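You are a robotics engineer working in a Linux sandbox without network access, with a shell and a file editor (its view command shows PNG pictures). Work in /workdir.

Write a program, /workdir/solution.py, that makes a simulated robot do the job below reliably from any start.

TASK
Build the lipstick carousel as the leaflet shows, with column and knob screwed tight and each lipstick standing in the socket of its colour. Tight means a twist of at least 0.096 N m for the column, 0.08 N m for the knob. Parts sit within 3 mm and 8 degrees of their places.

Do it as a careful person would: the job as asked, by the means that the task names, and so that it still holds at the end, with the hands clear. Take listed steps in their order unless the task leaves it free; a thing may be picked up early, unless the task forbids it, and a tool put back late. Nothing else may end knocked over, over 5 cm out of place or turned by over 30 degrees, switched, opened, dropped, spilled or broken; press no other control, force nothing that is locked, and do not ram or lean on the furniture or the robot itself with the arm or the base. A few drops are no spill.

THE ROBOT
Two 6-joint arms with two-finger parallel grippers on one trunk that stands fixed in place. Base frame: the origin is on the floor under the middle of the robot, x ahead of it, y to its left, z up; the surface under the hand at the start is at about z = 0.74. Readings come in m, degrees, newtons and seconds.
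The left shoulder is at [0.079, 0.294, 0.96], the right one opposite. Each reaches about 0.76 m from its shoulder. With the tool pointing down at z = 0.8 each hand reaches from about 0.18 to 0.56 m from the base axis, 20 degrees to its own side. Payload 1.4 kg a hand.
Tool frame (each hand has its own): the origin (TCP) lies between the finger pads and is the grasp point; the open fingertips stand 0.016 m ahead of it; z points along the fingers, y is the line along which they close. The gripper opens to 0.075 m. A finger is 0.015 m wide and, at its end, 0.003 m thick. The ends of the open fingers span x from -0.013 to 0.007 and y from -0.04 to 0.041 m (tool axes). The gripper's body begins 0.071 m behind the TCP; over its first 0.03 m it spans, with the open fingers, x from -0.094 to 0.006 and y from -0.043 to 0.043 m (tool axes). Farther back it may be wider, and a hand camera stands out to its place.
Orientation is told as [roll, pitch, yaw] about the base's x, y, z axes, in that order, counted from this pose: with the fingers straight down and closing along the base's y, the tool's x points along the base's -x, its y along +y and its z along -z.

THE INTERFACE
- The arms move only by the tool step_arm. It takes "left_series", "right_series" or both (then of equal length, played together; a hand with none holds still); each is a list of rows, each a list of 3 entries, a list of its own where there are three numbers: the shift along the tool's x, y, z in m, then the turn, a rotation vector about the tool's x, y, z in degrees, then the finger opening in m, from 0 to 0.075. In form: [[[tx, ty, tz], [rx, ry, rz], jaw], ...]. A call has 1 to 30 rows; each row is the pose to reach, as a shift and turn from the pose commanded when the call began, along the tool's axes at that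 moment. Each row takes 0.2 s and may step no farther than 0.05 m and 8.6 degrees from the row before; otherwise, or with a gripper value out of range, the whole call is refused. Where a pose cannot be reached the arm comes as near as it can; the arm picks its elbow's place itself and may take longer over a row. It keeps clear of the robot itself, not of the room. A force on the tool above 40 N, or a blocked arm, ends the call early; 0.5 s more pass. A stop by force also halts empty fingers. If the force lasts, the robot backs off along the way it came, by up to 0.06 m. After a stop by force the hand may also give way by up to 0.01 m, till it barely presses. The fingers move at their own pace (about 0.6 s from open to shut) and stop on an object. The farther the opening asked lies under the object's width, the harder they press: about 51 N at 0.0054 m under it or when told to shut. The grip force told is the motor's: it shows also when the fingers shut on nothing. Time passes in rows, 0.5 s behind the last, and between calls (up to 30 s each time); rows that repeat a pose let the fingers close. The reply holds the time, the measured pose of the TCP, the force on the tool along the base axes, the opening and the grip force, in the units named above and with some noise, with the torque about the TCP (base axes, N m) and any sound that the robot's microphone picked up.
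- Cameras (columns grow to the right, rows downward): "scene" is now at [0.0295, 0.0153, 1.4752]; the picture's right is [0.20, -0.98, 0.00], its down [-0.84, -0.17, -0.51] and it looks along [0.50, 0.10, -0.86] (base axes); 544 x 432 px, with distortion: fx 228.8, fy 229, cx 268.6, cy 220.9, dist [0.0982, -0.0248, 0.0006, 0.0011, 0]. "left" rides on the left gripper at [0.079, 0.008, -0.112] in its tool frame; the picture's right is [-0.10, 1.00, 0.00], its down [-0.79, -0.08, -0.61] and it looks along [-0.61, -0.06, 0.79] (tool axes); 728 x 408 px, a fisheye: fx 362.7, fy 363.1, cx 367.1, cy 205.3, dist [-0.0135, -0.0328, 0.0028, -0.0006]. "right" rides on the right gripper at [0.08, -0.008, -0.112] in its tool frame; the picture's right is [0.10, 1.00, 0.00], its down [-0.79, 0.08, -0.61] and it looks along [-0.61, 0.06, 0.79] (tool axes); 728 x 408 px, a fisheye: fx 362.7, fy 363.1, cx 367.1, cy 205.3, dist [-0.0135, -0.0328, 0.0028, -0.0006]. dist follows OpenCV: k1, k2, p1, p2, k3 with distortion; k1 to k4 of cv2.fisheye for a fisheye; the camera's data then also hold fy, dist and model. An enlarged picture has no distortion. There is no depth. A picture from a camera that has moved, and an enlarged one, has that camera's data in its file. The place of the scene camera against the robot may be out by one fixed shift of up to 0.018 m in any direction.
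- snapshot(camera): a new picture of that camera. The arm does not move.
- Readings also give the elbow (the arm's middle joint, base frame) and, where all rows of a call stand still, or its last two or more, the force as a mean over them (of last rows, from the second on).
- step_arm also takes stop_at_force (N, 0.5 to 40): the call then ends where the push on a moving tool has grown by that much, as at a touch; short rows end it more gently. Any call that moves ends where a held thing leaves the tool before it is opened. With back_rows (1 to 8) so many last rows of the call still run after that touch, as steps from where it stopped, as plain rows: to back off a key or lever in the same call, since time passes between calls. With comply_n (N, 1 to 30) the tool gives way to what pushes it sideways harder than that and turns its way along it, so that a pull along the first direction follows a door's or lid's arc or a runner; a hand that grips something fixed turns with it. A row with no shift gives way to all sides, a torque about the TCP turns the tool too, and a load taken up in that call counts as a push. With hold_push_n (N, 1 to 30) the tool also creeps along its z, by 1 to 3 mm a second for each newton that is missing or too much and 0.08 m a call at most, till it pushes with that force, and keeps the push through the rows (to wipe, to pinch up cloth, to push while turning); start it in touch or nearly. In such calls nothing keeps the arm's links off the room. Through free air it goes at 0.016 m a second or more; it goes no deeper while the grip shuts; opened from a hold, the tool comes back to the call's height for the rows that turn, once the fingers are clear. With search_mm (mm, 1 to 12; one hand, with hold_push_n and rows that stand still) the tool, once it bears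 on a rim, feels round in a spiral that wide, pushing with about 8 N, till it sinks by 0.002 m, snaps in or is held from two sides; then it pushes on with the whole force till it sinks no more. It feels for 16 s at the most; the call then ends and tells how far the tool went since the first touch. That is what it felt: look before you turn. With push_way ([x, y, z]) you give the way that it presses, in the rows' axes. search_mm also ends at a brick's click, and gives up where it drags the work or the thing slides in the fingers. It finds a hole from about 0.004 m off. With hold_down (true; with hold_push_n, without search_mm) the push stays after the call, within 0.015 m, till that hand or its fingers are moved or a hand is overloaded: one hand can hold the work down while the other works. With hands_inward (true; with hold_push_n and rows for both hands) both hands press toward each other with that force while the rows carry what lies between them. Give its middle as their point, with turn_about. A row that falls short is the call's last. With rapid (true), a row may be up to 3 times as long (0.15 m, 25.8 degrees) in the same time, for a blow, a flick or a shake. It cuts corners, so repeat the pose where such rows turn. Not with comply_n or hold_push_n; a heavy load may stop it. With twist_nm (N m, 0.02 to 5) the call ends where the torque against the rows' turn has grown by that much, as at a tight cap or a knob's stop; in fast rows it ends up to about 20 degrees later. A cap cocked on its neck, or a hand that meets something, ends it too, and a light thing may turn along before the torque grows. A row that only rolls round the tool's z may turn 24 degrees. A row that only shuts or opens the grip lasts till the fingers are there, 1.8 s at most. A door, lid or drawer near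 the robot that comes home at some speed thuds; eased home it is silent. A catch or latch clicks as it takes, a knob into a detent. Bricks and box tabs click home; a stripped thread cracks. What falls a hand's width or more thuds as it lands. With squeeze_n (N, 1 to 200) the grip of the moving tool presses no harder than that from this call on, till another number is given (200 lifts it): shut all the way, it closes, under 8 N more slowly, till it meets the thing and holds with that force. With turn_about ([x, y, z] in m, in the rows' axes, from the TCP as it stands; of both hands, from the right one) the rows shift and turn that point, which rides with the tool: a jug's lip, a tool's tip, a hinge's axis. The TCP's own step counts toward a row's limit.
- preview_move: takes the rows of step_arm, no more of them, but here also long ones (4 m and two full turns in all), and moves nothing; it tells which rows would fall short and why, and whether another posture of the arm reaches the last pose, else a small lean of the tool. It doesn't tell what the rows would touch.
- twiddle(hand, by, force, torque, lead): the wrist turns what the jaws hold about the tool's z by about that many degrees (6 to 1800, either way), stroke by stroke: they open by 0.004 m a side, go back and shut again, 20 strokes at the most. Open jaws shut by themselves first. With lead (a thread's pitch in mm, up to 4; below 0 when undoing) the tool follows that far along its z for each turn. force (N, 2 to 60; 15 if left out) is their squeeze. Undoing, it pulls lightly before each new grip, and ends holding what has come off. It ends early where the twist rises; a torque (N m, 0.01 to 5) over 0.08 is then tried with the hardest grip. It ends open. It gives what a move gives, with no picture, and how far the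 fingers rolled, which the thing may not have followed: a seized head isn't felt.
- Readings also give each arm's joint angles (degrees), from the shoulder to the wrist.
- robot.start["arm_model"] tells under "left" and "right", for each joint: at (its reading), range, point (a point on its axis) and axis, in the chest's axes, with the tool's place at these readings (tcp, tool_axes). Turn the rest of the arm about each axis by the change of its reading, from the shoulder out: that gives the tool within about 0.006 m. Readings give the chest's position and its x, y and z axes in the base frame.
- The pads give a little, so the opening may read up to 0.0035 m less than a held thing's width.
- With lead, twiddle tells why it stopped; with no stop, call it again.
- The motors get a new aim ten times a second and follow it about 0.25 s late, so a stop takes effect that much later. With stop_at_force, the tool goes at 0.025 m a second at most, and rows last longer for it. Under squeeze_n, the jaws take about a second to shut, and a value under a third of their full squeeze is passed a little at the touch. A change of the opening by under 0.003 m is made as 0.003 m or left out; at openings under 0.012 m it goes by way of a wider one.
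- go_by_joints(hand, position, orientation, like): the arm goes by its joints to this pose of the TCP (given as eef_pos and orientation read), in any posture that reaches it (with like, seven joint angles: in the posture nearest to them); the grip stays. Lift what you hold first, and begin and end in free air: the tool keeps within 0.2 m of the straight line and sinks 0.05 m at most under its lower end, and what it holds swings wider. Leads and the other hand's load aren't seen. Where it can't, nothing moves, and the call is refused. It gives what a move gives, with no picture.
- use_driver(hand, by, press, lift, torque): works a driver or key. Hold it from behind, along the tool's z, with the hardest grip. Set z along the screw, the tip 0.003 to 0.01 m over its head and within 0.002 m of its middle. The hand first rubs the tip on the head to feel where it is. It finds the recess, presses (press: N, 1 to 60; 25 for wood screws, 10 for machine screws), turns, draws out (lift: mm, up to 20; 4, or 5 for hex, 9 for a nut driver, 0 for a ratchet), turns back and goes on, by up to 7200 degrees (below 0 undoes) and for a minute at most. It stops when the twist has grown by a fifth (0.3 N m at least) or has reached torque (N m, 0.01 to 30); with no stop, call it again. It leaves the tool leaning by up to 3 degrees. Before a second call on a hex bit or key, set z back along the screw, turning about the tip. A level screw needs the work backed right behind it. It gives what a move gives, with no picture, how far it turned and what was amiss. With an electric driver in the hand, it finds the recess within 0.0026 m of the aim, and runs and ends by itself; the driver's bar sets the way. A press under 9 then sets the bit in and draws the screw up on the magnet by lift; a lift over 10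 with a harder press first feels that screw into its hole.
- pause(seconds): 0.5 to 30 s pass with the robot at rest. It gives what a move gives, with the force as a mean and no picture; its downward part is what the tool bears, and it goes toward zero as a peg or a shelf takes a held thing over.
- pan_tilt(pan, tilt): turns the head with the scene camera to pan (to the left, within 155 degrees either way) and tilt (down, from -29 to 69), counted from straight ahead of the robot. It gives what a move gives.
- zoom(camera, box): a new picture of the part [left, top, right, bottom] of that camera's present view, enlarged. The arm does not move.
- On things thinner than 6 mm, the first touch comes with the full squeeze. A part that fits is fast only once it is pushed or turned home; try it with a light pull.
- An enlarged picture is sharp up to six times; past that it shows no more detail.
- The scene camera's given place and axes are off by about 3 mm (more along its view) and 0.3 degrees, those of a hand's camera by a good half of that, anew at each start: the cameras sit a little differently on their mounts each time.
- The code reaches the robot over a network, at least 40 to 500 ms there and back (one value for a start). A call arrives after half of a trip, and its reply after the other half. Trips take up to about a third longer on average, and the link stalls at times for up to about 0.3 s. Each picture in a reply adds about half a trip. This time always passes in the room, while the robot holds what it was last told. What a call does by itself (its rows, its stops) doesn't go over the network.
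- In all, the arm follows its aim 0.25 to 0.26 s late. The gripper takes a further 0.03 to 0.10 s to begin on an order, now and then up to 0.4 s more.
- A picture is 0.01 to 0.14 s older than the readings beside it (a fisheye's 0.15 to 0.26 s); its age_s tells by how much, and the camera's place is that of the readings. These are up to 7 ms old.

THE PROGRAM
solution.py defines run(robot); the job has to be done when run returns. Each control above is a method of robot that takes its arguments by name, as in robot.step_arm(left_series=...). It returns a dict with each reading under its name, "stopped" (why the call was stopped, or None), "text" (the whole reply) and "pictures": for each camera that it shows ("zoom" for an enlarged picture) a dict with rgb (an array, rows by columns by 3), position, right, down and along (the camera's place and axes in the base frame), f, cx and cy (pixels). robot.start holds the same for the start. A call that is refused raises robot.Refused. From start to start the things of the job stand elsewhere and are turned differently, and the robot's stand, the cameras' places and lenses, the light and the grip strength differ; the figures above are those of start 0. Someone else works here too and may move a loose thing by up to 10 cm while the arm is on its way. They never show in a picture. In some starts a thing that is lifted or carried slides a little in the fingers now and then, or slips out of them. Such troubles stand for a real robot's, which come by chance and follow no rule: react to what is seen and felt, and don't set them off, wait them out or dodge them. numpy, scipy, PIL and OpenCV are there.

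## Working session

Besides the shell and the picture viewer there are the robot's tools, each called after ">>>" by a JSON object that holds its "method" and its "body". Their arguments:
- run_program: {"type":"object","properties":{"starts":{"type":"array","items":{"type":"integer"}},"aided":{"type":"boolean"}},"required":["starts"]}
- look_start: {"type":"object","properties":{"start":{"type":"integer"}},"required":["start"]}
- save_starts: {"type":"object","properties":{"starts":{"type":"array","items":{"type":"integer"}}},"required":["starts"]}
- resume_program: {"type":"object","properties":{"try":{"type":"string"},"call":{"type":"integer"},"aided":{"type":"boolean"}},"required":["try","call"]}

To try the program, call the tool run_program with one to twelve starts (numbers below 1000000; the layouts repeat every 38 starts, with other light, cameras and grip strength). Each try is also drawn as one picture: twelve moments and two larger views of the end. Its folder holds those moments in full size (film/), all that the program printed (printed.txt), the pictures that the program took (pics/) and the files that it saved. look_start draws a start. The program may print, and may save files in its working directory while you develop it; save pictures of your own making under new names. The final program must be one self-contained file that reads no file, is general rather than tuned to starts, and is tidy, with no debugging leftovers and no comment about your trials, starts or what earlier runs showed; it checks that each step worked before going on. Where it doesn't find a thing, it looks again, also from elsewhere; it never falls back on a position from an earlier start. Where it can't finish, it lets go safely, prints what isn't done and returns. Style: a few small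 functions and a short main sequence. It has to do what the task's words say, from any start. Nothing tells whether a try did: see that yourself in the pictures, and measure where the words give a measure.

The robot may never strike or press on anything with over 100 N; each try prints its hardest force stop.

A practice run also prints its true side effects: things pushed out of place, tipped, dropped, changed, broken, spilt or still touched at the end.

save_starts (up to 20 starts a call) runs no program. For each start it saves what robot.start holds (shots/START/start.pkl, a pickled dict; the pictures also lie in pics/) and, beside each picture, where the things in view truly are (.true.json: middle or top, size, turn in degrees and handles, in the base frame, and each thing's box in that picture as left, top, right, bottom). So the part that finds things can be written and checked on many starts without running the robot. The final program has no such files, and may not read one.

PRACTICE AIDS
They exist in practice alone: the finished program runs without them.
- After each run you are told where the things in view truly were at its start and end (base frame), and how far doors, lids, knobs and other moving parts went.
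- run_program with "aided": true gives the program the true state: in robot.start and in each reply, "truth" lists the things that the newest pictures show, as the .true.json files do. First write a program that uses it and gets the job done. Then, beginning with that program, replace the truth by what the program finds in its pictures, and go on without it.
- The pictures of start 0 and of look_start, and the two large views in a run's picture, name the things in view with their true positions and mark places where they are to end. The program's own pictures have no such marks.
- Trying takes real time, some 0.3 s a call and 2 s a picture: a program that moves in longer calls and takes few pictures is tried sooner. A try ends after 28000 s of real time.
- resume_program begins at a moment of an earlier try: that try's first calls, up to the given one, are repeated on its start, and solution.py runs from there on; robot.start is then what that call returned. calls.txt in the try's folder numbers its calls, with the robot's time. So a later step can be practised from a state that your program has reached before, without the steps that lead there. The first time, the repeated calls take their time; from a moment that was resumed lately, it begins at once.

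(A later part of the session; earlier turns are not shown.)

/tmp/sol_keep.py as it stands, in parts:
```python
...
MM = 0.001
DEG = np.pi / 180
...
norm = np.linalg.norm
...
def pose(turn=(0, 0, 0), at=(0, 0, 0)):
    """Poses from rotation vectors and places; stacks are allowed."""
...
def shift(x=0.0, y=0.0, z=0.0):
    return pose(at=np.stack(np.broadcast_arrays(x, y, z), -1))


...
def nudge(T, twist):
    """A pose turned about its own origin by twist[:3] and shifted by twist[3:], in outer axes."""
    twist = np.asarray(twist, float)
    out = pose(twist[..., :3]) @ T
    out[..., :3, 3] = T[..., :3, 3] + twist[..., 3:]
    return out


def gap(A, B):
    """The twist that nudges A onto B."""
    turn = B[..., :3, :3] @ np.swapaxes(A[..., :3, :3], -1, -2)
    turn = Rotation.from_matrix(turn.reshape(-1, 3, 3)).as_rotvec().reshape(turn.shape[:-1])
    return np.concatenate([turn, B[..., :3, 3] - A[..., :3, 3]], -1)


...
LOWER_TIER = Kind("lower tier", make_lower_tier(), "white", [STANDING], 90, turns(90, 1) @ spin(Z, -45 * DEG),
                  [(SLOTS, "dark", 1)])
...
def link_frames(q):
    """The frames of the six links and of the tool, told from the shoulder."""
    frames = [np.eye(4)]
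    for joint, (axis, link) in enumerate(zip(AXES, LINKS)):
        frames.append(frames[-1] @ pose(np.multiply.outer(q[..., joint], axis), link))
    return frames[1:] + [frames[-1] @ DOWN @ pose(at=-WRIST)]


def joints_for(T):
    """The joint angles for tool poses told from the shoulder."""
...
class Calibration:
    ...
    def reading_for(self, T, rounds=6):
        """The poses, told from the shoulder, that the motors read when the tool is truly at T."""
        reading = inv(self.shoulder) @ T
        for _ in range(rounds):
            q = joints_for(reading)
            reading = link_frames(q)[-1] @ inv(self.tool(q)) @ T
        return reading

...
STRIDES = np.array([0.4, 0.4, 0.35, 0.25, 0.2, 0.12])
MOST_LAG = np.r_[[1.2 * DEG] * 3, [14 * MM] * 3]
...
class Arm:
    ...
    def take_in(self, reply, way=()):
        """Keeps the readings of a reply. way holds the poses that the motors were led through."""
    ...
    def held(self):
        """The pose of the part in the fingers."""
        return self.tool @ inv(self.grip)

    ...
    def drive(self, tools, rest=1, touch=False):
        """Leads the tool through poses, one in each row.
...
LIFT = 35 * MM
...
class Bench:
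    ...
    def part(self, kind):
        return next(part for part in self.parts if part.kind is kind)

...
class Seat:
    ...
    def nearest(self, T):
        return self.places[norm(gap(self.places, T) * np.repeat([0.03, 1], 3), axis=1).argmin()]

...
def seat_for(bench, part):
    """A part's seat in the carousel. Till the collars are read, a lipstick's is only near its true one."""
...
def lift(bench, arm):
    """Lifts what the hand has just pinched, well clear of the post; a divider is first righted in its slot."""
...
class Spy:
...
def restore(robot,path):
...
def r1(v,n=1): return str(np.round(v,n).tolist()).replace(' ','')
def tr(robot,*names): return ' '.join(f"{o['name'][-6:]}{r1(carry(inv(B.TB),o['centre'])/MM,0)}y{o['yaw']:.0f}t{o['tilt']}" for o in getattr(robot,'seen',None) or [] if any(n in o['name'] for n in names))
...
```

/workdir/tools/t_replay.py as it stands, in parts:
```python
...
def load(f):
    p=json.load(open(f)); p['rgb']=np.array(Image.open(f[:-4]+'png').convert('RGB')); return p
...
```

```bash
cd /workdir; cat src/80_main.py tools/t_44b.py tools/xall.py; cat tools/devrun.py
```

```text
# ---------------------------------------------------------------- the job

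def bring(bench, part, move, seat=None):
    """Carries out a move to a seat, or else to a station. Returns whether there was a move."""
    if move:
        take(bench, part, move)
        put(bench, move.arm, seat or Seat(GROUND, part.kind.alike(move.goal)), move.goal)
    return bool(move)


def hand_over(bench, divider, seat):
    """Brings a fallen divider into a seat by way of both hands. Returns whether there was a way."""
    first, second = best_handover(bench, divider, seat) or (None, None)
    if first:
        giver = first.arm
        take(bench, divider, first, 4 * MM)
        bench.travel(giver, first.goal @ giver.grip)
        see_grip(bench, giver, [bench.look(giver)])
        divider.flat = False
        bring(bench, divider, second._replace(start=giver.held @ inv(first.goal) @ second.start), seat)
    return bool(first)


def advance(bench, part):
    """Brings a part into its seat, or to a station for a new grip. Returns whether there was a way."""
    seat, grips = seat_for(bench, part), takeable(bench, part)
    move = best_move(bench, part, seat, grips)
    if part.kind is DIVIDER:
        return bring(bench, part, move, seat) or hand_over(bench, part, seat)
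    detour = (not move or move.merit < -DETOUR - 0.5) and best_detour(bench, part, seat, grips)
    if detour and (not move or detour.merit > move.merit):
        return bring(bench, part, detour)
    return bring(bench, part, move, seat)


def move_aside(bench, part):
    """Brings a part to a station from which it can get to its seat. Returns whether there was a way."""
    if part.kind is DIVIDER:
        return False
    return bring(bench, part, best_detour(bench, part, seat_for(bench, part), takeable(bench, part)))


def make_room(bench, parts):
    """Moves newly found parts aside, other than these, that would be in the carousel's way."""
    for part in bench.parts:
        if part.new and part.state == "loose" and part not in parts and part.kind not in (RING, LOWER_TIER, DIVIDER):
            if in_the_way(bench, part):
                move_aside(bench, part)
            part.new = False


def unseated(bench, parts):
    """Those of the parts that are not in their seats; the others count as built in from now on."""
    for part in parts:
        if part.state == "loose" and seat_for(bench, part).has(part):
            place = seat_for(bench, part).nearest(part.pose)
            part.state, part.pose = "built", frame(Z, place[:3, 3], part.pose[:3, 0])
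    return [part for part in parts if part.state != "built"]


def build_in(bench, *parts):
    """Brings parts into their seats, in any order; a part that hinders them is moved aside."""
    for _ in range(7 * len(parts)):
        find_lost(bench)
        make_room(bench, parts)
        left = unseated(bench, parts)
        loose = [part for part in left if part.state == "loose"]
        if not left:
            return
        hinder = [other for other in bench.parts_that_are("loose")
                  if any(0 < norm(other.middle - part.middle) < part.kind.size + other.kind.size for part in loose)]
        if not any(advance(bench, part) for part in loose) and not any(move_aside(bench, part) for part in hinder):
            break
    for part in bench.parts_that_are("loose"):
        part.state = "lost" if part in parts else "loose"
    raise Trouble(f"the {left[0].kind.name} is {'out of reach' if loose else 'not to be found'}")


def check(bench, *parts):
    """Looks at the carousel from all round, and puts back those of the parts that have left their seats."""
    views = []
    for _ in range(3):
        views.append(bench.look_at(np.mean([part.middle for part in parts], 0), None, 0.25, views))
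    follow_carousel(bench, views)
    for part in parts:
        if part.state == "built":
            with contextlib.suppress(Trouble):
                see_part(bench, part, views, 0.7 * MM, 0.5)
            unseated(bench, [part])
    build_in(bench, *parts)


def free_hands(bench):
    """Empties both hands; a part that has left the fingers is lost."""
    for arm in bench.arms:
        if arm.part:
            arm.part.state, arm.part.pose, arm.part.flat = "held" if arm.holds() else "lost", arm.held, False
        if arm.opening == 0 and not (arm.part and arm.holds()):
            let_go(arm)
    for arm in bench.arms:
        if arm.part:
            set_down(bench, arm)


def insist(bench, step, *parts):
    """Does a step; after trouble it frees the hands, finds what is lost and tries again."""
    for attempts_left in range(7 + 2 * len(parts), -1, -1):
        try:
            free_hands(bench)
            find_lost(bench)
            return step(bench, *parts)
        except (Trouble, ValueError, bench.robot.Refused):
            if not attempts_left:
                raise
            for part in bench.parts_that_are("missing"):
                part.state = "lost" if part in parts and part.misses < 4 else "missing"


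def steps_for(bench):
    """The leaflet's steps in their order."""
    ring, lower, upper, column, knob = map(bench.part, (RING, LOWER_TIER, UPPER_TIER, COLUMN, KNOB))
    dividers, lipsticks = bench.parts[:4], list(map(bench.part, LIPSTICKS))
    return [(build_in, ring), (build_in, lower), (build_in, *dividers), (check, *dividers),
            (build_in, column), (screw, column), (build_in, upper), (build_in, knob), (screw, knob),
            (read_collars,), (build_in, *lipsticks), (check, *lipsticks)]


def run(robot):
    """Works through the leaflet, and ends with both hands empty and clear."""
    bench = Bench(robot)
    steps = steps_for(bench)
    try:
        bench.find_own_place()
        while steps:
            insist(bench, *steps[0])
            steps.pop(0)
    except (Trouble, ValueError, robot.Refused) as trouble:
        left = [f"{step.__name__.replace('_', ' ')} {part.kind.name}"
                for step, *parts in steps if step in (build_in, screw) for part in parts
                if step is screw or part.state != "built"]
        print(f"Stopped because {trouble}. Not done: {', '.join(left) or 'the last check'}.")
    with contextlib.suppress(Trouble):
        free_hands(bench)
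    for arm in bench.arms:
        with contextlib.suppress(Trouble):
            bench.park(arm)
from off import *
for d,cp,cq,pos,ori in (('45','v80','v92',[0.6779, 0.0759, 0.8027],[4.3, -45.2, -0.4]),('121','v84','v96',[0.6759, 0.0787, 0.8014],[-0.2, -42.0, -31.9])):
    b=restore(Dummy(),f'/workdir/runs/044_start{d}/cp_{cp}.pkl'); c=restore(Dummy(),f'/workdir/runs/044_start{d}/cp_{cq}.pkl'); p=b.part(LOWER_TIER); a=b.arms[0]
    a.take_in({'left_eef_pos':pos,'left_orientation':ori,'left_gripper_width':.027,'left_torque':[0,0,0]}); a.opening=0
    a.part,a.grip,p.state=p,c.arms[0].grip,'held'
    print(d,'held',r1(a.held[:3,3]/MM),180-tilt(a.held),'q',r1(a.q/DEG))
    seat=seat_for(b,p); goal=seat.nearest(c.arms[0].held); above=shift(z=seat.rise)@goal@a.grip
    print('  end tool miss',r1(gap(above,c.arms[0].tool)*U),'reach',r1(a.reach(above[None])/DEG))
    for k in range(3):
        r=b.route(a,above); print('  route',[r1(q/DEG,0) for q in r])
        W=np.concatenate([np.linspace(x,y,8) for x,y in zip(r,r[1:])]); T=a.shoulder@link_frames(W)[-1]; H=T@inv(a.grip)
        print('   z',r1(H[:,2,3]/MM,0),'\n   y',r1(H[:,1,3]/MM,0),'\n   tilt',[180-tilt(h) for h in H],'\n   room',r1(a.room(T,b.things(),a.balls(),.1)/MM,0))
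def run(robot):
    carry_on(Bench(Spy(robot)))
# ---- development harness
import pickle, time, os, sys, traceback, json
np.set_printoptions(linewidth=200,suppress=True,precision=2)
LOG=open('log.txt','w')
def log(*a): print(*a,file=LOG,flush=True)
class Spy:
    def __init__(s,r): s.r=r; s.start=r.start; s.Refused=r.Refused; s.n=0; s.hist=[]; s.clock=0; s.pics=0; s.last=None; s.seen=None
    def __getattr__(s,n):
        f=getattr(s.r,n)
        def g(**kw):
            r=f(**kw); s.n+=1; s.clock=r.get('clock',s.clock); s.last=r
            if n in('snapshot','zoom'): s.seen=r.get('truth'); s.pics+=1; s.hist.append(s.seen)
            if r.get('stopped'): log('   stopped',s.n,r['stopped'][11:].replace('the torque grew by the amount asked','torque')[:70].split(';')[0])
            if 'out of reach' in r.get('text','') and n=='step_arm': log('   SHORT',s.n,r['text'][r['text'].index('out of reach')+12:][:200].replace(', approached as far as the arm can: ','').split('\n')[0])
            return r
        return g
KINDS={k.name:k for k in [FOOT,RING,LOWER_TIER,UPPER_TIER,DIVIDER,COLUMN,KNOB]+LIPSTICKS}
class Pk(pickle.Pickler):
    def persistent_id(s,o):
        if isinstance(o,Kind): return o.name
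        if isinstance(o,Spy): return 'robot'
        if o is LEAFLET: return 'LEAFLET'
        if o is UNKNOWN_LEAFLET: return 'UNKNOWN_LEAFLET'
def checkpoint(bench,name,views=0):
    v=bench.views; bench.views=[dict(vars(w),maps={},arm=bench.arms.index(w.arm),rgb=cv2.imencode('.png',w.rgb)[1],masked=cv2.imencode('.png',w.masked)[1]) for w in v[len(v)-min(views,len(v)):]]
    st=dict(vars(bench),seen=getattr(bench.robot,'seen',None)); st['arms']=[dict(vars(a),calibration=vars(a.calibration),part=a.part and bench.parts.index(a.part),reply=None,fellow=None) for a in bench.arms]; st['parts']=[vars(p) for p in bench.parts]; st['n']=bench.robot.n
    with open(f'cp_{name}.pkl','wb') as f: Pk(f).dump(st)
    bench.views=v
def restore(robot,path):
    class U(pickle.Unpickler):
        def persistent_load(s,i): return robot if i=='robot' else KINDS.get(i) or globals()[i]
    st=U(open(path,'rb')).load(); b=Bench.__new__(Bench); robot.n=st.pop('n')
    def mk(c,d): o=c.__new__(c); o.__dict__.update(d); return o
    st['parts']=[mk(Part,{'new':False,'alarms':0,'misses':0}|d) for d in st['parts']]
    st['arms']=[mk(Arm,dict({'lag':np.zeros(6)}|d,calibration=mk(Calibration,d['calibration']),part=None if d['part'] is None else st['parts'][d['part']])) for d in st['arms']]
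    if len(st['parts'])<15: st['parts'].append(Part(FOOT,'built',np.eye(4)))
    st['views']=[mk(View,dict(d,arm=st['arms'][d['arm']],rgb=cv2.imdecode(d['rgb'],-1),masked=cv2.imdecode(d['masked'],-1))) for d in st['views']]
    robot.seen=st.pop('seen',None); st.setdefault('sockets',{}); b.__dict__.update(st); b.stand_at(b.base); return b
def true_board(robot):
    o=[o for o in robot.start['truth']+(getattr(robot,'seen',None) or []) if o['name']=='carousel foot']
    if not o: return None
    o=o[0]
    return shift(*o['centre'][:2],.752)@spin(Z,(o['yaw']+90)*DEG)
def vs_truth(bench,kind,T):
    """estimate minus truth (mm), tilt est/true"""
    c=(T@kind.middle)[:3,3]; L=[o for o in (getattr(bench.robot,'seen',None) or []) if o['name'] in kind.name]
    if not L: return None
    Bi=inv(bench.TB); o=min(L,key=lambda o:norm(carry(Bi,o['centre'])-c))
    return ((c-carry(Bi,o['centre']))/MM).round(1).tolist(),round(float(np.degrees(np.arccos(np.clip(T[2,2],-1,1)))),1),o['tilt']
def keep(view,name): checkpoint(B,f'v{name}',1)
U=np.repeat([1/DEG,1/MM],3)
def r1(v,n=1): return str(np.round(v,n).tolist()).replace(' ','')
def tr(robot,*names): return ' '.join(f"{o['name'][-6:]}{r1(carry(inv(B.TB),o['centre'])/MM,0)}y{o['yaw']:.0f}t{o['tilt']}" for o in getattr(robot,'seen',None) or [] if any(n in o['name'] for n in names))
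def tilt(T): return round(np.degrees(np.arccos(np.clip(-T[2,2],-1,1))))
B=None
def hook(name,before=None,after=None):
    f=globals()[name]
    @functools.wraps(f)
    def g(*a,**k):
        c=before and before(*a,**k)
        try: r=f(*a,**k)
        except Trouble as e:
            if not getattr(e,'told',0): e.told=1; log(f' !! {name} call {B.robot.n}: {e}')
            raise
        after and after(r,c,*a,**k); return r
    globals()[name]=g
def trace(bench):
    global B; B=bench; R=bench.robot
    if 'truth' in R.start and getattr(bench,'TB',None) is None: bench.TB=true_board(R)
    F=lambda f:f'{f.share:.2f}/{f.total}'
    force=lambda a:r1(R.last[a.side+'_force'],0)
    def begin(b,step,*p):
        checkpoint(b,str(R.n)); log(f'## {b.step} {step.__name__} {p and p[0].kind.name} call {R.n} t {R.clock:.0f}')
    hook('insist',begin)
    hook('advance',lambda b,p:checkpoint(b,str(R.n)),lambda r,c,b,p:r or log('   no way for',p.kind.name))
    hook('move_aside',lambda b,p:log('   aside',p.kind.name))
    hook('hand_over',lambda b,p,s:log('   hand over',p.kind.name))
    hook('find_lost',lambda b:[p for p in b.parts if p.state=='lost'],lambda r,c,b:c and log(f' found call {R.n}',[(p.kind.name[:6],p.state[0],p.pose is not None and r1(p.middle/MM,0),p.pose is not None and 180-tilt(p.pose),int(p.flat)) for p in c]))
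    hook('take',lambda b,p,m,*x:log(f' take {p.kind.name} {m.arm.side} call {R.n} merit {m.merit:.1f} w {m.grip["width"]/MM:.0f} at {r1(m.grip["tool"][:3,3]/MM,0)} tilts {tilt(m.start@m.grip["tool"])} {tilt(m.goal@m.grip["tool"])} from {r1(m.start[:3,3]/MM,0)} to {r1(m.goal[:3,3]/MM,0)} {180-tilt(m.goal)}'))
    hook('pinch',None,lambda r,c,arm,s:abs(arm.width-arm.span+.001)>.0012 and log(f'   pinch {arm.width/MM:.1f}'))
    last={}
    loc=lambda v:''.join(w.arm.side[0] if w.located else w.arm.side[0].upper() for w in v)
    hook('see_grip',lambda b,a,v:(a.held,checkpoint(b,f'v{R.n}',len(v))),lambda f,c,b,a,v:log(f'   grip {R.n}',r1(gap(c[0],a.held)*U),F(last[a.part.kind]),loc(v),vs_truth(B,a.part.kind,a.held) or ''))
    hook('track',None,lambda f,c,k,*a:last.update({k:f}))
    dabs=[]
    hook('touch_down',None,lambda r,c,a,t,d:dabs.append(round(r/MM,1)))
    hook('feel_in',lambda a,*x:(dabs.clear(),a.grip),lambda r,c,a,m,d,w:log('   dabs',r1(dabs),r1(gap(a.tool@inv(c[1]),a.held)[3:]/MM)))
    tw=[]
    hook('turn',None,lambda r,c,a,w,s,p:(tw.append(round(r,2)),s>15 and (log(f'   twists {tw} squeeze {s}'),tw.clear())))
    hook('see_part',lambda b,p,v,*a:(p.pose,checkpoint(b,f'v{R.n}',len(v))),lambda r,c,b,p,v,*a:log(f'   part {R.n}',r1(gap(c[0],p.pose)*U),f'{r:.2f}',loc(v),vs_truth(B,p.kind,p.pose) or ''))
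    def fc(r,c,b,v):
        p=max(c,key=lambda p:p.middle[2]); d=gap(c[p],p.pose)*U
        if last[p.kind].total and(not r or norm(d)>1.5 or last[p.kind].share<.55): log('   carousel',r,r1(d[2:5]),F(last[p.kind]),r1(p.pose[:2,3]/MM),tr(R,'foot'))
    hook('follow_carousel',lambda b,v:{p:p.pose for p in b.parts if p.state=='built' and p.kind in(FOOT,LOWER_TIER,UPPER_TIER)},fc)
    for n in('slip_in','tip_in'): hook(n,None,lambda r,c,a,g,d:r or log('   enter',r,r1(gap(HERE,inv(g)@a.held)*U),force(a)))
    hook('let_go',lambda a:a.part and log('   let go',r1(gap(a.part.pose,a.held)*U),force(a)))
    hook('best_stroke',None,lambda r,c,b,p:log(f' stroke {r[0].side} {7.5*(len(r[2])-1)} deg at {r1(r[2][0][:3,3]/MM,0)} tilt {tilt(r[2][0])}'))
    hook('screw',lambda b,p:log('   before',tr(R,p.kind.name)),lambda r,c,b,p:log('   screwed',tr(R,'foot','column','knob','tier')))
    hook('read_collars',None,lambda r,c,b:log('   sockets',{k.colour:int(norm(SOCKETS*MM-v,axis=1).argmin()) for k,v in b.sockets.items()}))
    hook('search',lambda b,s,*x:checkpoint(b,f's{R.n}',24))
    told=set(); look=Bench.look; pic=Arm.picture
    def look2(b,arm):
        was=[p for p in b.parts if p.state=='loose']; v=look(b,arm)
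        if 'truth' in R.start and b.TB is None: b.TB=true_board(R)
        for p in was:
            if p.state=='lost': log(f' !! call {R.n} gone: {p.kind.name}',vs_truth(b,p.kind,p.pose)); keep(v,R.n)
        if all(p.pose is not None for p in b.parts):
            for o in getattr(R,'seen',None) or []:
                c=carry(inv(b.TB),o['centre']); L=[(next((a.held for a in b.arms if a.part is p),p.pose)@p.kind.middle)[:3,3] for p in b.parts if o['name'] in p.kind.name]
                key=(o['name'],*np.round(c/(6*MM)))
                if L and min(norm(c-m) for m in L)>4*MM and key not in told: told.add(key); log(f'   TRUTH call {R.n} {o["name"]} at {r1(c/MM,0)} t{o["tilt"]} off {min(norm(c-m) for m in L)/MM:.0f}')
        return v
    def pic2(a):
        n,T=R.n,a.tool; v=pic(a)
        if R.n>n+2: log(f'   creep call {n}',R.n-n-1,r1(gap(T,a.tool)*U))
        return v
    Bench.look=look2; Arm.picture=pic2
    for n in('put','set_down','build_in','free_hands','best_detour','check'): hook(n)
def verdict(b):
    if not b.robot.seen: return ''
    L=max(b.robot.hist[-4:],key=len); Bi=inv(b.TB); by=lambda n:[(carry(Bi,o['centre'])/MM,o) for o in L if o['name']==n]
    col=by('column')[0][0]; bad=[]
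    for n,r,z,k in(('lower tier',0,39,1),('upper tier',0,118,1),('column',0,99,1),('knob',0,145,1),('divider',46,59,4),('lipstick',42,147,5)):
        if len(by(n))!=k: bad.append(f'{len(by(n))} {n}')
        for c,o in by(n):
            if abs(norm((c-col)[:2])-r)>2 or abs(c[2]-z)>1.2 or o['tilt']>(6 if n=='divider' else 3): bad.append(f"{n} {r1(c-col*[1,1,0],0)} t{o['tilt']}")
    return f"{bad or 'OK'} foot {r1(col[:2],0)}"
def carry_on(bench,skip=0,stop=99):
    trace(bench); steps=[(globals()[s.__name__],*p) for s,*p in steps_for(bench)]
    try:
        if not skip and not hasattr(bench,'placed'): bench.find_own_place(); bench.placed=1
        for k,s in enumerate(steps):
            if skip<=k<stop: bench.step=k; insist(bench,*s)
        log('## DONE',bench.robot.n,bench.robot.clock); print('done',verdict(bench))
    except Trouble as e: print('trouble',bench.step,e)
    except Exception: log(traceback.format_exc()); print('CRASH',traceback.format_exc()[-300:])
    checkpoint(bench,'end')
    with contextlib.suppress(Trouble):
        free_hands(bench)
        for arm in bench.arms: bench.park(arm)
def start_number(robot):
    import glob
    for f in glob.glob('/workdir/shots/*/start.pkl'):
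        s=pickle.load(open(f,'rb'))
        if norm(np.subtract(s['left_eef_pos'],robot.start['left_eef_pos']))+norm(np.subtract(s['right_eef_pos'],robot.start['right_eef_pos']))<.002: return int(f.split('/')[-2])
def inject(bench,slips=(),slide=0.0,moved=(),seed=0):
    """slips, moved: lists of (word, nth take of such a part)"""
    rng=np.random.default_rng(seed); R=bench.robot; count=collections.Counter(); state={'slip':0,'follow':0}
    tk,fo,pl=take,Arm.follow,Arm.play
    def take2(b,part,move,*x):
        word=part.kind.name.split()[-1] if 'tier' not in part.kind.name else part.kind.name.split()[0]; count[word]+=word!='lipstick' or b.step>9; key=(word,count[word])
        if key in moved:
            for _ in range(200):
                d=rng.uniform(.03,.1)*circle(36)[rng.integers(36)]; T=nudge(move.start,np.r_[0,0,rng.normal(0,.3),d])
                if room_for(part.kind.skin,shift(z=.002)@T,b.things(part))>.0015 and move.arm.reach((T@move.grip['tool']@BACK)[None])>0 and move.arm.room((T@move.grip['tool']@BACK)[None],b.things(part),gripper_balls(.04))>.01:
                    log(' INJECT moved',r1(d/MM,0)); move=move._replace(start=T); break
        tk(b,part,move,*x); a=move.arm
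        if key in slips: state['slip']=1
        elif rng.uniform()<slide:
            tw=np.r_[a.tool[:3,1]*rng.choice([-1,1])*rng.uniform(5,11)*DEG,0,0,0]; d=Z-(Z@a.tool[:3,1])*a.tool[:3,1]; tw[3:]=unit(d)*rng.uniform(3,7)*MM
            held=nudge(a.tool,tw)@inv(a.grip); a.grip=inv(held)@a.tool; log(' INJECT slide',r1(tw*U))
    def follow2(a,route):
        state['follow']=1
        try: fo(a,route)
        finally: state['follow']=0
    def play2(a,aims):
        if a.part and state['slip'] and state['follow']:
            state['slip']=0; pl(a,aims[:rng.integers(1,len(aims)+1)]); log(f' INJECT slip call {R.n} at',r1(a.held[:3,3]/MM,0))
            a.jaws(a.width+8*MM,rest=1); a.jaws(0,rest=1); raise Trouble('injected slip')
        pl(a,aims)
    globals()['take']=take2; Arm.follow=follow2; Arm.play=play2
```

```bash
cd /workdir; head -30 runs/044_start45/log.txt | cut -c1-260; echo; head -30 runs/044_start121/log.txt | cut -c1-260; sed -n 76,100p runs/044_start45/calls.txt | cut -c1-200; ls runs | tail -8; cat runs/045_start45/log.txt | cut -c1-250; ls tools
```

```text
## 0 build_in bearing ring call 15 t 37
   creep call 32 2 [0.1,-0.1,-0.0,0.5,0.3,0.6]
 found call 44 [('divide', 'l', '[48.0,89.0,30.0]', 0, 1), ('divide', 'l', '[48.0,118.0,30.0]', 0, 1), ('divide', 'l', '[48.0,148.0,30.0]', 0, 1), ('divide', 'l', '[48.0,178.0,30.0]', 0, 1), ('red li', 'l', '[-14.0,-191.0,37.0]', 0, 1), ('orange', 'l', '[-136.
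 take bearing ring right call 44 merit -1.0 w 48 at [1.0,0.0,19.0] tilts 16 16 from [-27.0,128.0,0.0] to [0.0,0.0,16.0] 0
   part 48 [0.0,-0.0,0.0,-0.2,-0.1,-0.0] 0.99 r ([-0.3, -0.6, 0.3], 0.0, 0)
   grip 55 [0.1,1.0,0.0,-1.3,0.2,-1.4] 0.63/86 r ([-0.5, -0.8, -0.8], 1.3, 0)
   dabs [1.5,1.4,1.5,6.4] [-0.7,1.1,0.0]
   let go [-0.2,-0.2,-0.1,0.1,0.3,0.1] [-1.0,-1.0,0.0]
   part 76 [-0.1,0.5,-0.0,0.5,0.3,0.2] 0.89 rr ([-0.0, -0.4, 0.0], 0.5, 0)
## 1 build_in lower tier call 76 t 188
 take lower tier left call 76 merit -1.2 w 28 at [-7.0,-4.0,31.0] tilts 50 50 from [-1.0,344.0,0.0] to [0.0,-0.0,24.0] 0
   part 80 [0.0,-0.0,-0.1,3.5,-1.3,-1.6] 0.74 L ([3.9, -2.5, -1.6], 0.2, 0)
   TRUTH call 89 bearing ring at [13.0,-34.0,20.0] t0 off 36
   TRUTH call 89 lower tier at [-11.0,34.0,103.0] t29 off 20
   TRUTH call 89 divider at [170.0,119.0,18.0] t180 off 122
   creep call 89 2 [-0.3,-0.4,-0.2,0.9,-0.2,0.7]
   carousel True [-1.2,10.3,-36.7] 0.97/74 [10.4,-36.7] l foot[13.0,-34.0,33.0]y-144t0
   grip 92 [-0.0,0.1,0.8,0.9,-0.5,0.3] 0.12/928 RL ([14.0, -15.6, -4.3], 4.0, 29)
 !! put call 92: the lower tier does not go in
Traceback (most recent call last):
  File "solution.py", line 2527, in carry_on
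    if skip<=k<stop: bench.step=k; insist(bench,*s)
                                   ~~~~~~^^^^^^^^^^
  File "solution.py", line 2455, in g
    try: r=f(*a,**k)
           ~^^^^^^^^
  File "solution.py", line 2355, in insist
    free_hands(bench)
    ~~~~~~~~~~^^^^^^^
  File "solution.py", line 2455, in g

   creep call 10 2 [0.1,-0.0,-0.0,0.2,0.6,0.4]
## 0 build_in bearing ring call 16 t 42
   creep call 39 2 [-0.0,0.0,0.0,-0.2,-0.1,-0.5]
 found call 52 [('divide', 'l', '[48.0,89.0,30.0]', 0, 1), ('divide', 'l', '[48.0,119.0,30.0]', 0, 1), ('divide', 'l', '[48.0,149.0,30.0]', 0, 1), ('divide', 'l', '[48.0,179.0,30.0]', 0, 1), ('red li', 'l', '[-14.0,-191.0,36.0]', 0, 1), ('orange', 'l', '[-137.
 take bearing ring right call 52 merit -0.8 w 48 at [0.0,0.0,19.0] tilts 7 8 from [-27.0,128.0,1.0] to [0.0,0.0,16.0] 0
   part 55 [0.0,-0.0,0.0,0.4,-0.1,-0.0] 0.87 r ([0.2, -0.5, 0.4], 0.1, 0)
   grip 66 [0.1,0.2,0.0,0.1,0.0,0.2] 0.76/117 lr ([0.6, -1.1, 0.8], 0.4, 0)
   dabs [6.1] [-0.5,-0.0,-0.0]
   let go [-0.3,0.4,-0.1,0.4,-0.5,1.4] [-1.0,0.0,0.0]
   part 80 [-0.1,0.3,0.0,0.5,0.3,0.2] 0.70 lr ([-0.1, -0.4, 0.1], 0.4, 0)
## 1 build_in lower tier call 80 t 243
 take lower tier left call 80 merit -1.3 w 28 at [-1.0,-9.0,34.0] tilts 48 48 from [-1.0,344.0,0.0] to [0.0,0.0,24.0] 0
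   part 84 [-0.0,-0.0,-0.2,2.0,1.6,-2.0] 0.66 L ([1.7, 0.8, -2.0], 0.1, 0)
   TRUTH call 93 lower tier at [8.0,-1.0,107.0] t20 off 25
   creep call 93 2 [-1.4,3.7,-1.6,-11.5,-13.4,-15.7]
   carousel False [0.0,0.0,0.0] 0.81/43 [0.1,0.0] l foot[0.0,0.0,33.0]y-135t0
   grip 96 [-16.2,-13.5,6.4,9.4,-10.2,4.1] 0.74/1050 rl ([0.2, -0.6, -0.7], 20.4, 20)
 !! put call 96: the lower tier does not go in
Traceback (most recent call last):
  File "solution.py", line 2527, in carry_on
    if skip<=k<stop: bench.step=k; insist(bench,*s)
                                   ~~~~~~^^^^^^^^^^
  File "solution.py", line 2455, in g
    try: r=f(*a,**k)
           ~^^^^^^^^
  File "solution.py", line 2355, in insist
    free_hands(bench)
    ~~~~~~~~~~^^^^^^^
  File "solution.py", line 2455, in g
    try: r=f(*a,**k)
76 188.5 s snapshot
77 194.3 s step_arm
78 200.6 s step_arm
79 201.7 s pause
80 201.9 s snapshot
81 205.0 s step_arm
82 206.7 s step_arm
83 207.7 s step_arm
84 209.6 s step_arm
85 211.6 s step_arm
86 217.3 s step_arm
87 221.0 s step_arm
88 222.1 s pause
89 222.3 s snapshot
90 223.7 s pause
91 224.8 s pause
92 225.0 s snapshot
043_start121
043_start82
043_start83
043_start84
044_start121
044_start45
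045_start45
046_start121
__pycache__
ba.py
build.py
cam.py
cases.py
core.py
dev.py
devrun.py
drive.py
ed.py
kin.py
layouts.py
mock.py
mont.py
off.py
p.sh
plansim.py
show.py
sum.py
t_121.py
t_44.py
t_44b.py
t_83.py
t_83b.py
t_83c.py
t_alarm.py
t_basin.py
t_car.py
t_cases.py
t_fill.py
t_find.py
t_hand.py
t_hang.py
t_plan.py
t_rank.py
t_replay.py
t_ring.py
t_ring2.py
t_ring3.py
t_s2.py
t_search.py
t_show.py
t_slide.py
t_slide2.py
t_slot.py
t_strip.py
t_surv.py
t_track.py
t_verify.py
t_wide.py
t_yaw.py
x1.py
x10.py
x11.py
x12.py
x13.py
x14.py
x15.py
x16.py
x2.py
x3.py
x4.py
x5.py
x6.py
x7.py
x8.py
x9.py
x_survey.py
xall.py
xinj.py
xlib.pycat: runs/045_start45/log.txt: No such file or directory
```

```bash
cd /workdir; export PYTHONPATH=$PYTHONPATH:/workdir/tools OMP_NUM_THREADS=1; python tools/build.py tools/xall.py; python tools/t_44b.py | cut -c1-250; cat tools/build.py tools/off.py
```

```text
2392 lines
45 held [-1.2,339.9,29.1] 1 q [-24.0,80.1,-66.5,-54.9,20.6,17.5]
  end tool miss [4.0,-0.3,2.6,1.3,17.6,-0.0] reach [37.1]
  route ['[-24.0,69.0,-45.0,-70.0,20.0,18.0]', '[-28.0,59.0,-44.0,-58.0,4.0,0.0]', '[-41.0,52.0,-34.0,-63.0,-24.0,-19.0]', '[-43.0,52.0,-25.0,-67.0,-32.0,-32.0]']
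   z [29.0,40.0,50.0,61.0,71.0,82.0,93.0,104.0,104.0,106.0,108.0,111.0,114.0,118.0,122.0,127.0,127.0,120.0,114.0,108.0,102.0,96.0,90.0,84.0] 
   y [340.0,328.0,316.0,304.0,292.0,280.0,268.0,255.0,255.0,225.0,193.0,162.0,130.0,99.0,67.0,35.0,35.0,30.0,25.0,20.0,15.0,10.0,5.0,-0.0] 
   tilt [1, 2, 3, 4, 5, 5, 6, 7, 7, 6, 6, 5, 4, 3, 3, 3, 3, 2, 2, 1, 1, 1, 0, 0] 
   room [28.0,37.0,39.0,39.0,38.0,33.0,33.0,39.0,39.0,39.0,39.0,39.0,39.0,39.0,39.0,39.0,39.0,39.0,39.0,39.0,36.0,30.0,24.0,20.0]
  route ['[-24.0,69.0,-45.0,-70.0,20.0,18.0]', '[-26.0,58.0,-38.0,-67.0,19.0,12.0]', '[-43.0,51.0,-25.0,-74.0,-17.0,-17.0]', '[-43.0,52.0,-25.0,-67.0,-32.0,-32.0]']
   z [29.0,39.0,49.0,58.0,68.0,77.0,87.0,96.0,96.0,95.0,94.0,95.0,95.0,97.0,99.0,102.0,102.0,99.0,96.0,93.0,90.0,88.0,86.0,84.0] 
   y [340.0,337.0,334.0,330.0,327.0,324.0,320.0,317.0,317.0,279.0,241.0,201.0,162.0,122.0,82.0,42.0,42.0,36.0,30.0,24.0,18.0,12.0,6.0,-0.0] 
   tilt [1, 1, 1, 2, 2, 3, 3, 4, 4, 4, 4, 3, 3, 3, 2, 2, 2, 2, 2, 1, 1, 1, 0, 0] 
   room [28.0,38.0,39.0,39.0,39.0,39.0,39.0,39.0,39.0,39.0,30.0,30.0,32.0,36.0,31.0,34.0,34.0,32.0,29.0,26.0,24.0,22.0,20.0,20.0]
  route ['[-24.0,69.0,-45.0,-70.0,20.0,18.0]', '[-29.0,51.0,-33.0,-67.0,-12.0,-4.0]', '[-43.0,52.0,-25.0,-67.0,-32.0,-32.0]']
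   z [29.0,43.0,58.0,73.0,88.0,103.0,119.0,135.0,135.0,127.0,119.0,111.0,104.0,97.0,90.0,84.0] 
   y [340.0,320.0,300.0,279.0,258.0,237.0,215.0,194.0,194.0,166.0,138.0,110.0,82.0,54.0,27.0,-0.0] 
   tilt [1, 2, 3, 3, 4, 4, 4, 5, 5, 4, 3, 3, 2, 1, 1, 0] 
   room [28.0,39.0,39.0,28.0,32.0,39.0,39.0,39.0,39.0,39.0,39.0,39.0,39.0,35.0,26.0,20.0]
121 held [-3.5,343.2,27.5] 1 q [-18.1,77.0,-61.2,-57.0,-9.4,-10.4]
  end tool miss [1.7,-1.1,0.7,2.4,3.7,4.5] reach [25.7]
  route ['[-17.0,67.0,-40.0,-72.0,-11.0,-10.0]', '[-22.0,58.0,-40.0,-58.0,-19.0,-24.0]', '[-35.0,56.0,-36.0,-62.0,-24.0,-32.0]', '[-43.0,55.0,-32.0,-58.0,-34.0,-38.0]']
   z [28.0,36.0,45.0,53.0,62.0,71.0,80.0,89.0,89.0,90.0,91.0,93.0,94.0,95.0,97.0,98.0,98.0,96.0,94.0,91.0,89.0,87.0,86.0,84.0] 
   y [343.0,332.0,321.0,310.0,299.0,288.0,277.0,266.0,266.0,245.0,224.0,203.0,182.0,160.0,138.0,116.0,116.0,99.0,82.0,65.0,49.0,32.0,16.0,0.0] 
   tilt [1, 2, 2, 3, 3, 4, 4, 4, 4, 4, 4, 4, 5, 5, 5, 6, 6, 5, 4, 3, 3, 2, 1, 0] 
   room [26.0,34.0,39.0,39.0,39.0,35.0,29.0,27.0,27.0,24.0,26.0,28.0,29.0,30.0,34.0,36.0,36.0,31.0,22.0,21.0,22.0,20.0,19.0,20.0]
  route ['[-17.0,67.0,-40.0,-72.0,-11.0,-10.0]', '[-18.0,62.0,-41.0,-68.0,-7.0,-4.0]', '[-35.0,58.0,-41.0,-61.0,-25.0,-17.0]', '[-43.0,55.0,-32.0,-58.0,-34.0,-38.0]']
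   z [28.0,33.0,38.0,44.0,49.0,55.0,60.0,66.0,66.0,71.0,76.0,81.0,87.0,93.0,98.0,105.0,105.0,101.0,98.0,95.0,92.0,89.0,86.0,84.0] 
   y [343.0,343.0,343.0,343.0,343.0,343.0,343.0,343.0,343.0,311.0,278.0,244.0,211.0,177.0,143.0,109.0,109.0,93.0,77.0,61.0,46.0,30.0,15.0,0.0] 
   tilt [1, 1, 1, 2, 2, 2, 2, 2, 2, 3, 3, 3, 4, 4, 4, 5, 5, 4, 3, 2, 2, 1, 1, 0] 
   room [26.0,31.0,37.0,39.0,39.0,39.0,39.0,39.0,39.0,39.0,29.0,25.0,29.0,32.0,36.0,38.0,38.0,36.0,34.0,31.0,27.0,24.0,21.0,20.0]
  route ['[-17.0,67.0,-40.0,-72.0,-11.0,-10.0]', '[-19.0,64.0,-41.0,-72.0,-18.0,-15.0]', '[-28.0,53.0,-36.0,-60.0,-24.0,-25.0]', '[-43.0,55.0,-32.0,-58.0,-34.0,-38.0]']
   z [28.0,33.0,39.0,44.0,50.0,55.0,61.0,67.0,67.0,75.0,83.0,92.0,100.0,108.0,116.0,124.0,124.0,118.0,112.0,106.0,100.0,95.0,89.0,84.0] 
   y [343.0,340.0,336.0,332.0,328.0,324.0,320.0,316.0,316.0,298.0,280.0,262.0,245.0,227.0,209.0,191.0,191.0,164.0,136.0,108.0,81.0,54.0,27.0,0.0] 
   tilt [1, 1, 0, 1, 2, 2, 3, 4, 4, 4, 3, 3, 2, 2, 2, 2, 2, 1, 1, 1, 1, 1, 0, 0] 
   room [26.0,32.0,38.0,39.0,39.0,39.0,39.0,39.0,39.0,39.0,33.0,31.0,39.0,39.0,39.0,39.0,39.0,39.0,39.0,39.0,33.0,30.0,23.0,20.0]
import glob,sys,os
os.chdir('/workdir')
parts=[open(f).read().strip('\n') for f in sorted(glob.glob('src/[0-9]*.py'))]
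code='\n\n\n'.join(parts)+'\n'
open('tools/core.py','w').write(code)
compile(code,'core.py','exec')
if len(sys.argv)>1:
    if sys.argv[1]=='final': open('solution.py','w').write(code)
    else: open('solution.py','w').write(code+'\n\n'+open('tools/devrun.py').read()+'\n'+open(sys.argv[1]).read())
print(len(code.splitlines()),'lines')
# offline access to checkpoints
import os,sys
sys.path.insert(0,'/workdir/tools')
from core import *
os.makedirs('/tmp/w',exist_ok=True); os.chdir('/tmp/w')
exec(open('/workdir/tools/devrun.py').read())
class Dummy: pass
```

```bash
cd /workdir; ls runs/045_start45 runs/046_start121; cat runs/045_start45/printed.txt | cut -c1-600; cat runs/046_start121/printed.txt | cut -c1-600; cat tools/x16.py | head -20; python - <<'E'
import pickle
s=pickle.load(open('/workdir/shots/7/start.pkl','rb')) if __import__('os').path.exists('/workdir/shots/7/start.pkl') else None
if s: 
    for j in s['arm_model']['left']['joints'] if 'joints' in s['arm_model']['left'] else s['arm_model']['left']: print(j)
    print(s['left_joint angles'])
E
```

```text
runs/045_start45:
calls.txt
film
film.png
pics
printed.txt
solution.py

runs/046_start121:
calls.txt
film
film.png
pics
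printed.txt
solution.py
clock: 211.6
left_eef_pos: [0.6779, 0.0759, 0.8027]
left_orientation: [4.3, -45.2, -0.4]
left_force: [5.0, -2.1, -1.3]
left_torque: [0.02, 0.04, 0.02]
left_gripper_width: 0.0275
left_finger_force: 33.1
left_joint angles: [23.9, 79.9, 0.0, 24.0, 34.8, 110.5, 17.5]
left_elbow: [0.3162, 0.1861, 1.0059]
right_eef_pos: [0.2475, -0.3039, 1.0328]
right_orientation: [0.3, -21.9, 2.0]
right_force: [0.3, -0.4, 0.0]
right_torque: [0.01, -0.03, -0.04]
right_gripper_width: 0.0591
right_finger_force: 0.1
right_joint angles: [-1.9, -27.3, 0.0, 113.2, 72.3, 88.2, -3.6]
right_elbow: [-0.041, -0.2972, 1.1949]
left joints allow a turn about the tool's z of: [0.0, -100.0]
chest position: [0.0001, 0.0001, 0.9601]
chest axes: [[1.0, 0.0, 0.0], [0.0, 1.0, 0.0], [0.0, 0.0, 1.0]]
[('lower tier', [0.67, 0.079, 0.794], 2), ('divider', [0.598, -0.078, 0.782], 0), ('divider', [0.577, -0.099, 0.782], 0), ('divider', [0.556, -0.12, 0.782], 0), ('divider', [0.535, -0.141, 0.782], 0)]
clock: 267.5
left_eef_pos: [0.6759, 0.0787, 0.8014]
left_orientation: [-0.2, -42.0, -31.9]
left_force: [6.2, -1.8, -1.9]
left_torque: [0.02, 0.04, -0.02]
left_gripper_width: 0.0272
left_finger_force: 33.0
left_joint angles: [18.1, 76.7, 0.0, 29.4, 32.7, 80.6, -10.4]
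left_elbow: [0.323, 0.214, 1.0209]
right_eef_pos: [0.253, -0.3023, 1.0358]
right_orientation: [0.1, -21.7, 2.2]
right_force: [0.2, 0.5, 0.2]
right_torque: [0.01, 0.0, -0.03]
right_gripper_width: 0.0594
right_finger_force: 0.1
right_joint angles: [-1.2, -25.8, 0.0, 111.6, 72.5, 88.6, -3.1]
right_elbow: [-0.035, -0.2979, 1.198]
left joints allow a turn about the tool's z of: [110.0, -130.0]
chest position: [0.0001, -0.0001, 0.9601]
chest axes: [[1.0, 0.0, 0.0], [0.0, 1.0, 0.0], [0.0, 0.0, 1.0]]
[('lower tier', [0.674, 0.075, 0.794], 1), ('divider', [0.598, -0.078, 0.782], 0), ('divider', [0.577, -0.099, 0.782], 0), ('divider', [0.556, -0.12, 0.782], 0), ('divider', [0.535, -0.141, 0.782], 0)]
def run(robot):
    robot=Spy(robot); bench=restore(robot,'/workdir/runs/033_start7/cp_287.pkl'); global B; B=bench
    part=bench.part(COLUMN)
    arm, arm.span, way = best_stroke(bench, part)
    arm.opening = arm.span + SPARE
    log('stroke',arm.side,len(way),r1(way[0][:3,3]/MM),tilt(way[0]))
    bench.travel(arm, part.pose @ way[0] @ BACK)
    follow_carousel(bench, [bench.look(arm)])
    wind_down(arm,part,way,3.3*ROWS_A_TURN)
    checkpoint(bench,str(robot.n))
    def see():
        robot.snapshot(camera='scene'); return tr(robot,'foot','column','lower')
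    log(see())
    for squeeze,deg,rate,press in [(15,30,1.5,2),(15,30,7.5,2),(25,15,1.5,4),(25,15,1.5,0),(25,30,1.5,4),(25,30,7.5,4),(40,15,1.5,4),(40,15,1.5,0),(40,15,5,4),(40,30,1.5,4),(55,15,1.5,4),(55,15,1.5,0),(55,15,5,8)]:
        w=part.pose@between(way[0],way[int(deg/7.5)],1,rate*DEG)
        arm.settle(w[0],1.5*MM); t0=arm.twist; pinch(arm,squeeze); t1=arm.twist; ff=robot.last[arm.side+'_finger_force']
        sunk=np.minimum(np.arange(1,len(w)+1)*1.5*MM,press*MM)
        arm.drive(shift(z=-sunk)@w,rest=0,touch=True); t2=arm.twist; lag=gap(arm.tool,w[-1])*U; F=robot.last[arm.side+'_force']
        arm.take_in(robot.pause(seconds=0.5)); t3=arm.twist
        arm.take_in(robot.pause(seconds=1.5)); t4=arm.twist
at
range
point
axis
slides
tcp
tool_axes
[-8.8, 6.9, 0.0, 93.5, 79.5, 90.4, -8.7]
```

```bash
cd /workdir; export PYTHONPATH=$PYTHONPATH:/workdir/tools OMP_NUM_THREADS=1; cat > tools/x17.py <<'E'
CHUNK=4
def run(robot):
    robot=Spy(robot); b=restore(robot,'/workdir/runs/044_start45/cp_v80.pkl'); c=restore(robot,'/workdir/runs/044_start45/cp_v92.pkl'); global B; B=b
    p=b.part(LOWER_TIER); a=b.arms[0]
    grip=c.arms[0].grip
    print('lag before',r1(a.lag*U))
    # the aim that the sim holds: where lift() sent it
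    tool=p.pose@grip; lifted=shift(z=LIFT)@tool
    a.take_in(robot.start); a.opening=0; a.part,a.grip,p.state=p,grip,'held'
    print('miss',r1(gap(a.tool,lifted)*U))
    want=a.calibration.reading_for(lifted); print('gap read->wanted reading',r1(gap(a.read,want)*U),'q',r1(joints_for(want)/DEG))
    a.lag=np.clip(gap(a.read,nudge(want,a.lag)),-MOST_LAG,MOST_LAG); a.aim=nudge(a.read,a.lag); print('lag',r1(a.lag*U))
    seat=seat_for(b,p); goal=seat.nearest(c.arms[0].held); above=shift(z=seat.rise)@goal@a.grip
    route=b.route(a,above); print('route',[r1(q/DEG,0) for q in route])
    way=[]
    for x,y in zip(route,route[1:]):
        count=int(2+max(norm((y-x)*STRIDES)/0.03,np.abs(y-x).max()/(5.5*DEG))); share=np.arange(1,count+1)/count
        way+=list(x+np.outer(share-np.sin(2*np.pi*share)/12,y-x))
    tools=a.shoulder@link_frames(np.array(way))[-1]
    print(len(tools),'rows')
    for k in range(0,len(tools),CHUNK):
        t=robot.clock; a.drive(tools[k:k+CHUNK],rest=0,touch=True); r=robot.last
        print(k,f'{robot.clock-t:.1f}s','held',r1(a.held[:3,3]/MM,0),'miss',r1(gap(a.tool,tools[k:k+CHUNK][-1])*U),'aimq',r1(joints_for(a.aim)/DEG,0),r['left_joint angles'],r['left_force'],'SHORT'*('out of reach' in r['text']))
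        if k==0: print(r['text'][:500])
    robot.snapshot(camera='left'); print(tr(robot,'tier','divider','foot'))
E
python tools/build.py tools/x17.py
```

```text
2392 lines
```

>>> {"method": "resume_program", "body": {"try": "044_start45", "call": 85, "aided": true}}

```text
start 45: the program ran to its end; ended at 219 s after 5 calls; force stops 0; side effects: carousel tray is still touched; picture: runs/047_start45/film.png
truly, at the start (base frame, m): bearing ring middle [0.51, -0.06, 0.756], turned 95.0 degrees; lower tier middle [0.681, 0.075, 0.767], turned -24.0 degrees; divider middle [0.598, -0.078, 0.782], turned -45.0 degrees; divider middle [0.577, -0.099, 0.782], turned -45.0 degrees; divider middle [0.556, -0.12, 0.782], turned -45.0 degrees; divider middle [0.535, -0.141, 0.782], turned -45.0 degrees; upper tier middle [0.296, -0.475, 0.762], turned -22.0 degrees; lipstick middle [0.294, -0.295, 0.788], turned -118.0 degrees; lipstick middle [0.444, 0.029, 0.75], turned 45.0 degrees; lipstick middle [0.224, -0.377, 0.788], turned 154.0 degrees; lipstick middle [0.337, -0.211, 0.788], turned 149.0 degrees; lipstick middle [0.199, -0.194, 0.75], turned -133.0 degrees; column middle [0.271, -0.193, 0.764], turned -9.0 degrees; knob middle [0.466, -0.278, 0.766], turned 135.0 degrees; carousel foot middle [0.438, -0.17, 0.785], turned -135.0 degrees; carousel board middle [0.438, -0.17, 0.752], turned -135.0 degrees
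truly, at the end (base frame, m): bearing ring middle [0.439, -0.17, 0.772], turned 84.0 degrees; lower tier middle [0.437, -0.168, 0.854], turned -109.0 degrees; divider middle [0.599, -0.077, 0.782], turned -45.0 degrees; divider middle [0.577, -0.099, 0.782], turned -45.0 degrees; divider middle [0.556, -0.12, 0.782], turned -45.0 degrees; divider middle [0.535, -0.141, 0.782], turned -45.0 degrees; upper tier middle [0.296, -0.475, 0.762], turned -22.0 degrees; lipstick middle [0.294, -0.295, 0.788], turned -118.0 degrees; lipstick middle [0.444, 0.029, 0.75], turned 45.0 degrees; lipstick middle [0.224, -0.377, 0.788], turned 154.0 degrees; lipstick middle [0.337, -0.211, 0.788], turned 149.0 degrees; lipstick middle [0.199, -0.194, 0.75], turned -133.0 degrees; column middle [0.271, -0.193, 0.764], turned -9.0 degrees; knob middle [0.466, -0.278, 0.766], turned 135.0 degrees; carousel foot middle [0.439, -0.17, 0.785], turned -135.0 degrees; carousel board middle [0.438, -0.17, 0.752], turned -135.0 degrees
lag before [0.1,-0.4,0.3,1.1,0.2,0.5]
miss [0.6,-0.8,0.6,-0.1,3.5,6.1]
gap read->wanted reading [-0.2,-1.0,0.6,2.3,2.6,5.9] q [-23.8,78.0,-63.0,-57.2,21.0,17.6]
lag [-0.0,-1.2,0.8,3.4,2.8,6.4]
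route ['[-24.0,69.0,-45.0,-70.0,20.0,18.0]', '[-28.0,59.0,-44.0,-58.0,4.0,0.0]', '[-41.0,52.0,-34.0,-63.0,-24.0,-19.0]', '[-43.0,52.0,-25.0,-67.0,-32.0,-32.0]']
16 rows
0 213.7s held [10.0,271.0,106.0] miss [-0.3,1.9,-0.4,-3.1,-5.4,-11.0] aimq [-28.0,72.0,-68.0,-44.0,8.0,2.0] [27.6, 73.8, 0.0, 17.5, 47.2, 96.8, 2.0] [-3.1, 1.3, -0.6] 
clock: 213.7
left_eef_pos: [0.6403, 0.0173, 0.8792]
left_orientation: [5.0, -41.7, -24.9]
left_force: [-3.1, 1.3, -0.6]
left_torque: [-0.02, -0.04, 0.03]
left_gripper_width: 0.0273
left_finger_force: 32.1
left_joint angles: [27.6, 73.8, 0.0, 17.5, 47.2, 96.8, 2.0]
left_elbow: [0.3018, 0.173, 1.0331]
right_eef_pos: [0.2475, -0.3039, 1.0328]
right_orientation: [0.3, -21.9, 2.0]
right_force: [-0.8, 0.4, -0.1]
right_torque: [0.0, 0.0, -0.04]
right_gripper_width: 0.0591
right_finger_force: 0.0
right_
4 1.7s held [26.0,173.0,123.0] miss [-0.4,2.0,-0.1,-2.1,-3.2,-12.5] aimq [-34.0,64.0,-55.0,-49.0,-5.0,-8.0] [33.5, 62.8, 0.0, 35.8, 39.4, 84.0, -7.8] [-8.3, 5.6, -2.5] 
8 1.8s held [20.0,39.0,127.0] miss [-0.5,-0.5,-0.4,3.8,-3.0,-0.6] aimq [-42.0,57.0,-44.0,-54.0,-22.0,-19.0] [41.8, 57.4, 0.0, 45.9, 36.5, 67.6, -19.5] [-3.8, 3.4, -1.4] 
12 1.4s held [-5.0,5.0,86.0] miss [-0.7,-0.3,-0.6,4.7,-4.3,-2.3] aimq [-44.0,55.0,-32.0,-60.0,-30.0,-33.0] [43.7, 54.7, 0.0, 59.1, 30.8, 59.8, -33.1] [-1.4, 1.3, -2.6] 
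r tier[-3.0,1.0,102.0]y-109t7 ivider[48.0,180.0,30.0]y-45t0 ivider[48.0,148.0,30.0]y-45t0 ivider[48.0,119.0,30.0]y-45t0 ivider[48.0,89.0,30.0]y-45t0 r tier[115.0,-316.0,10.0]y-22t10 l foot[1.0,1.0,33.0]y-135t0
```

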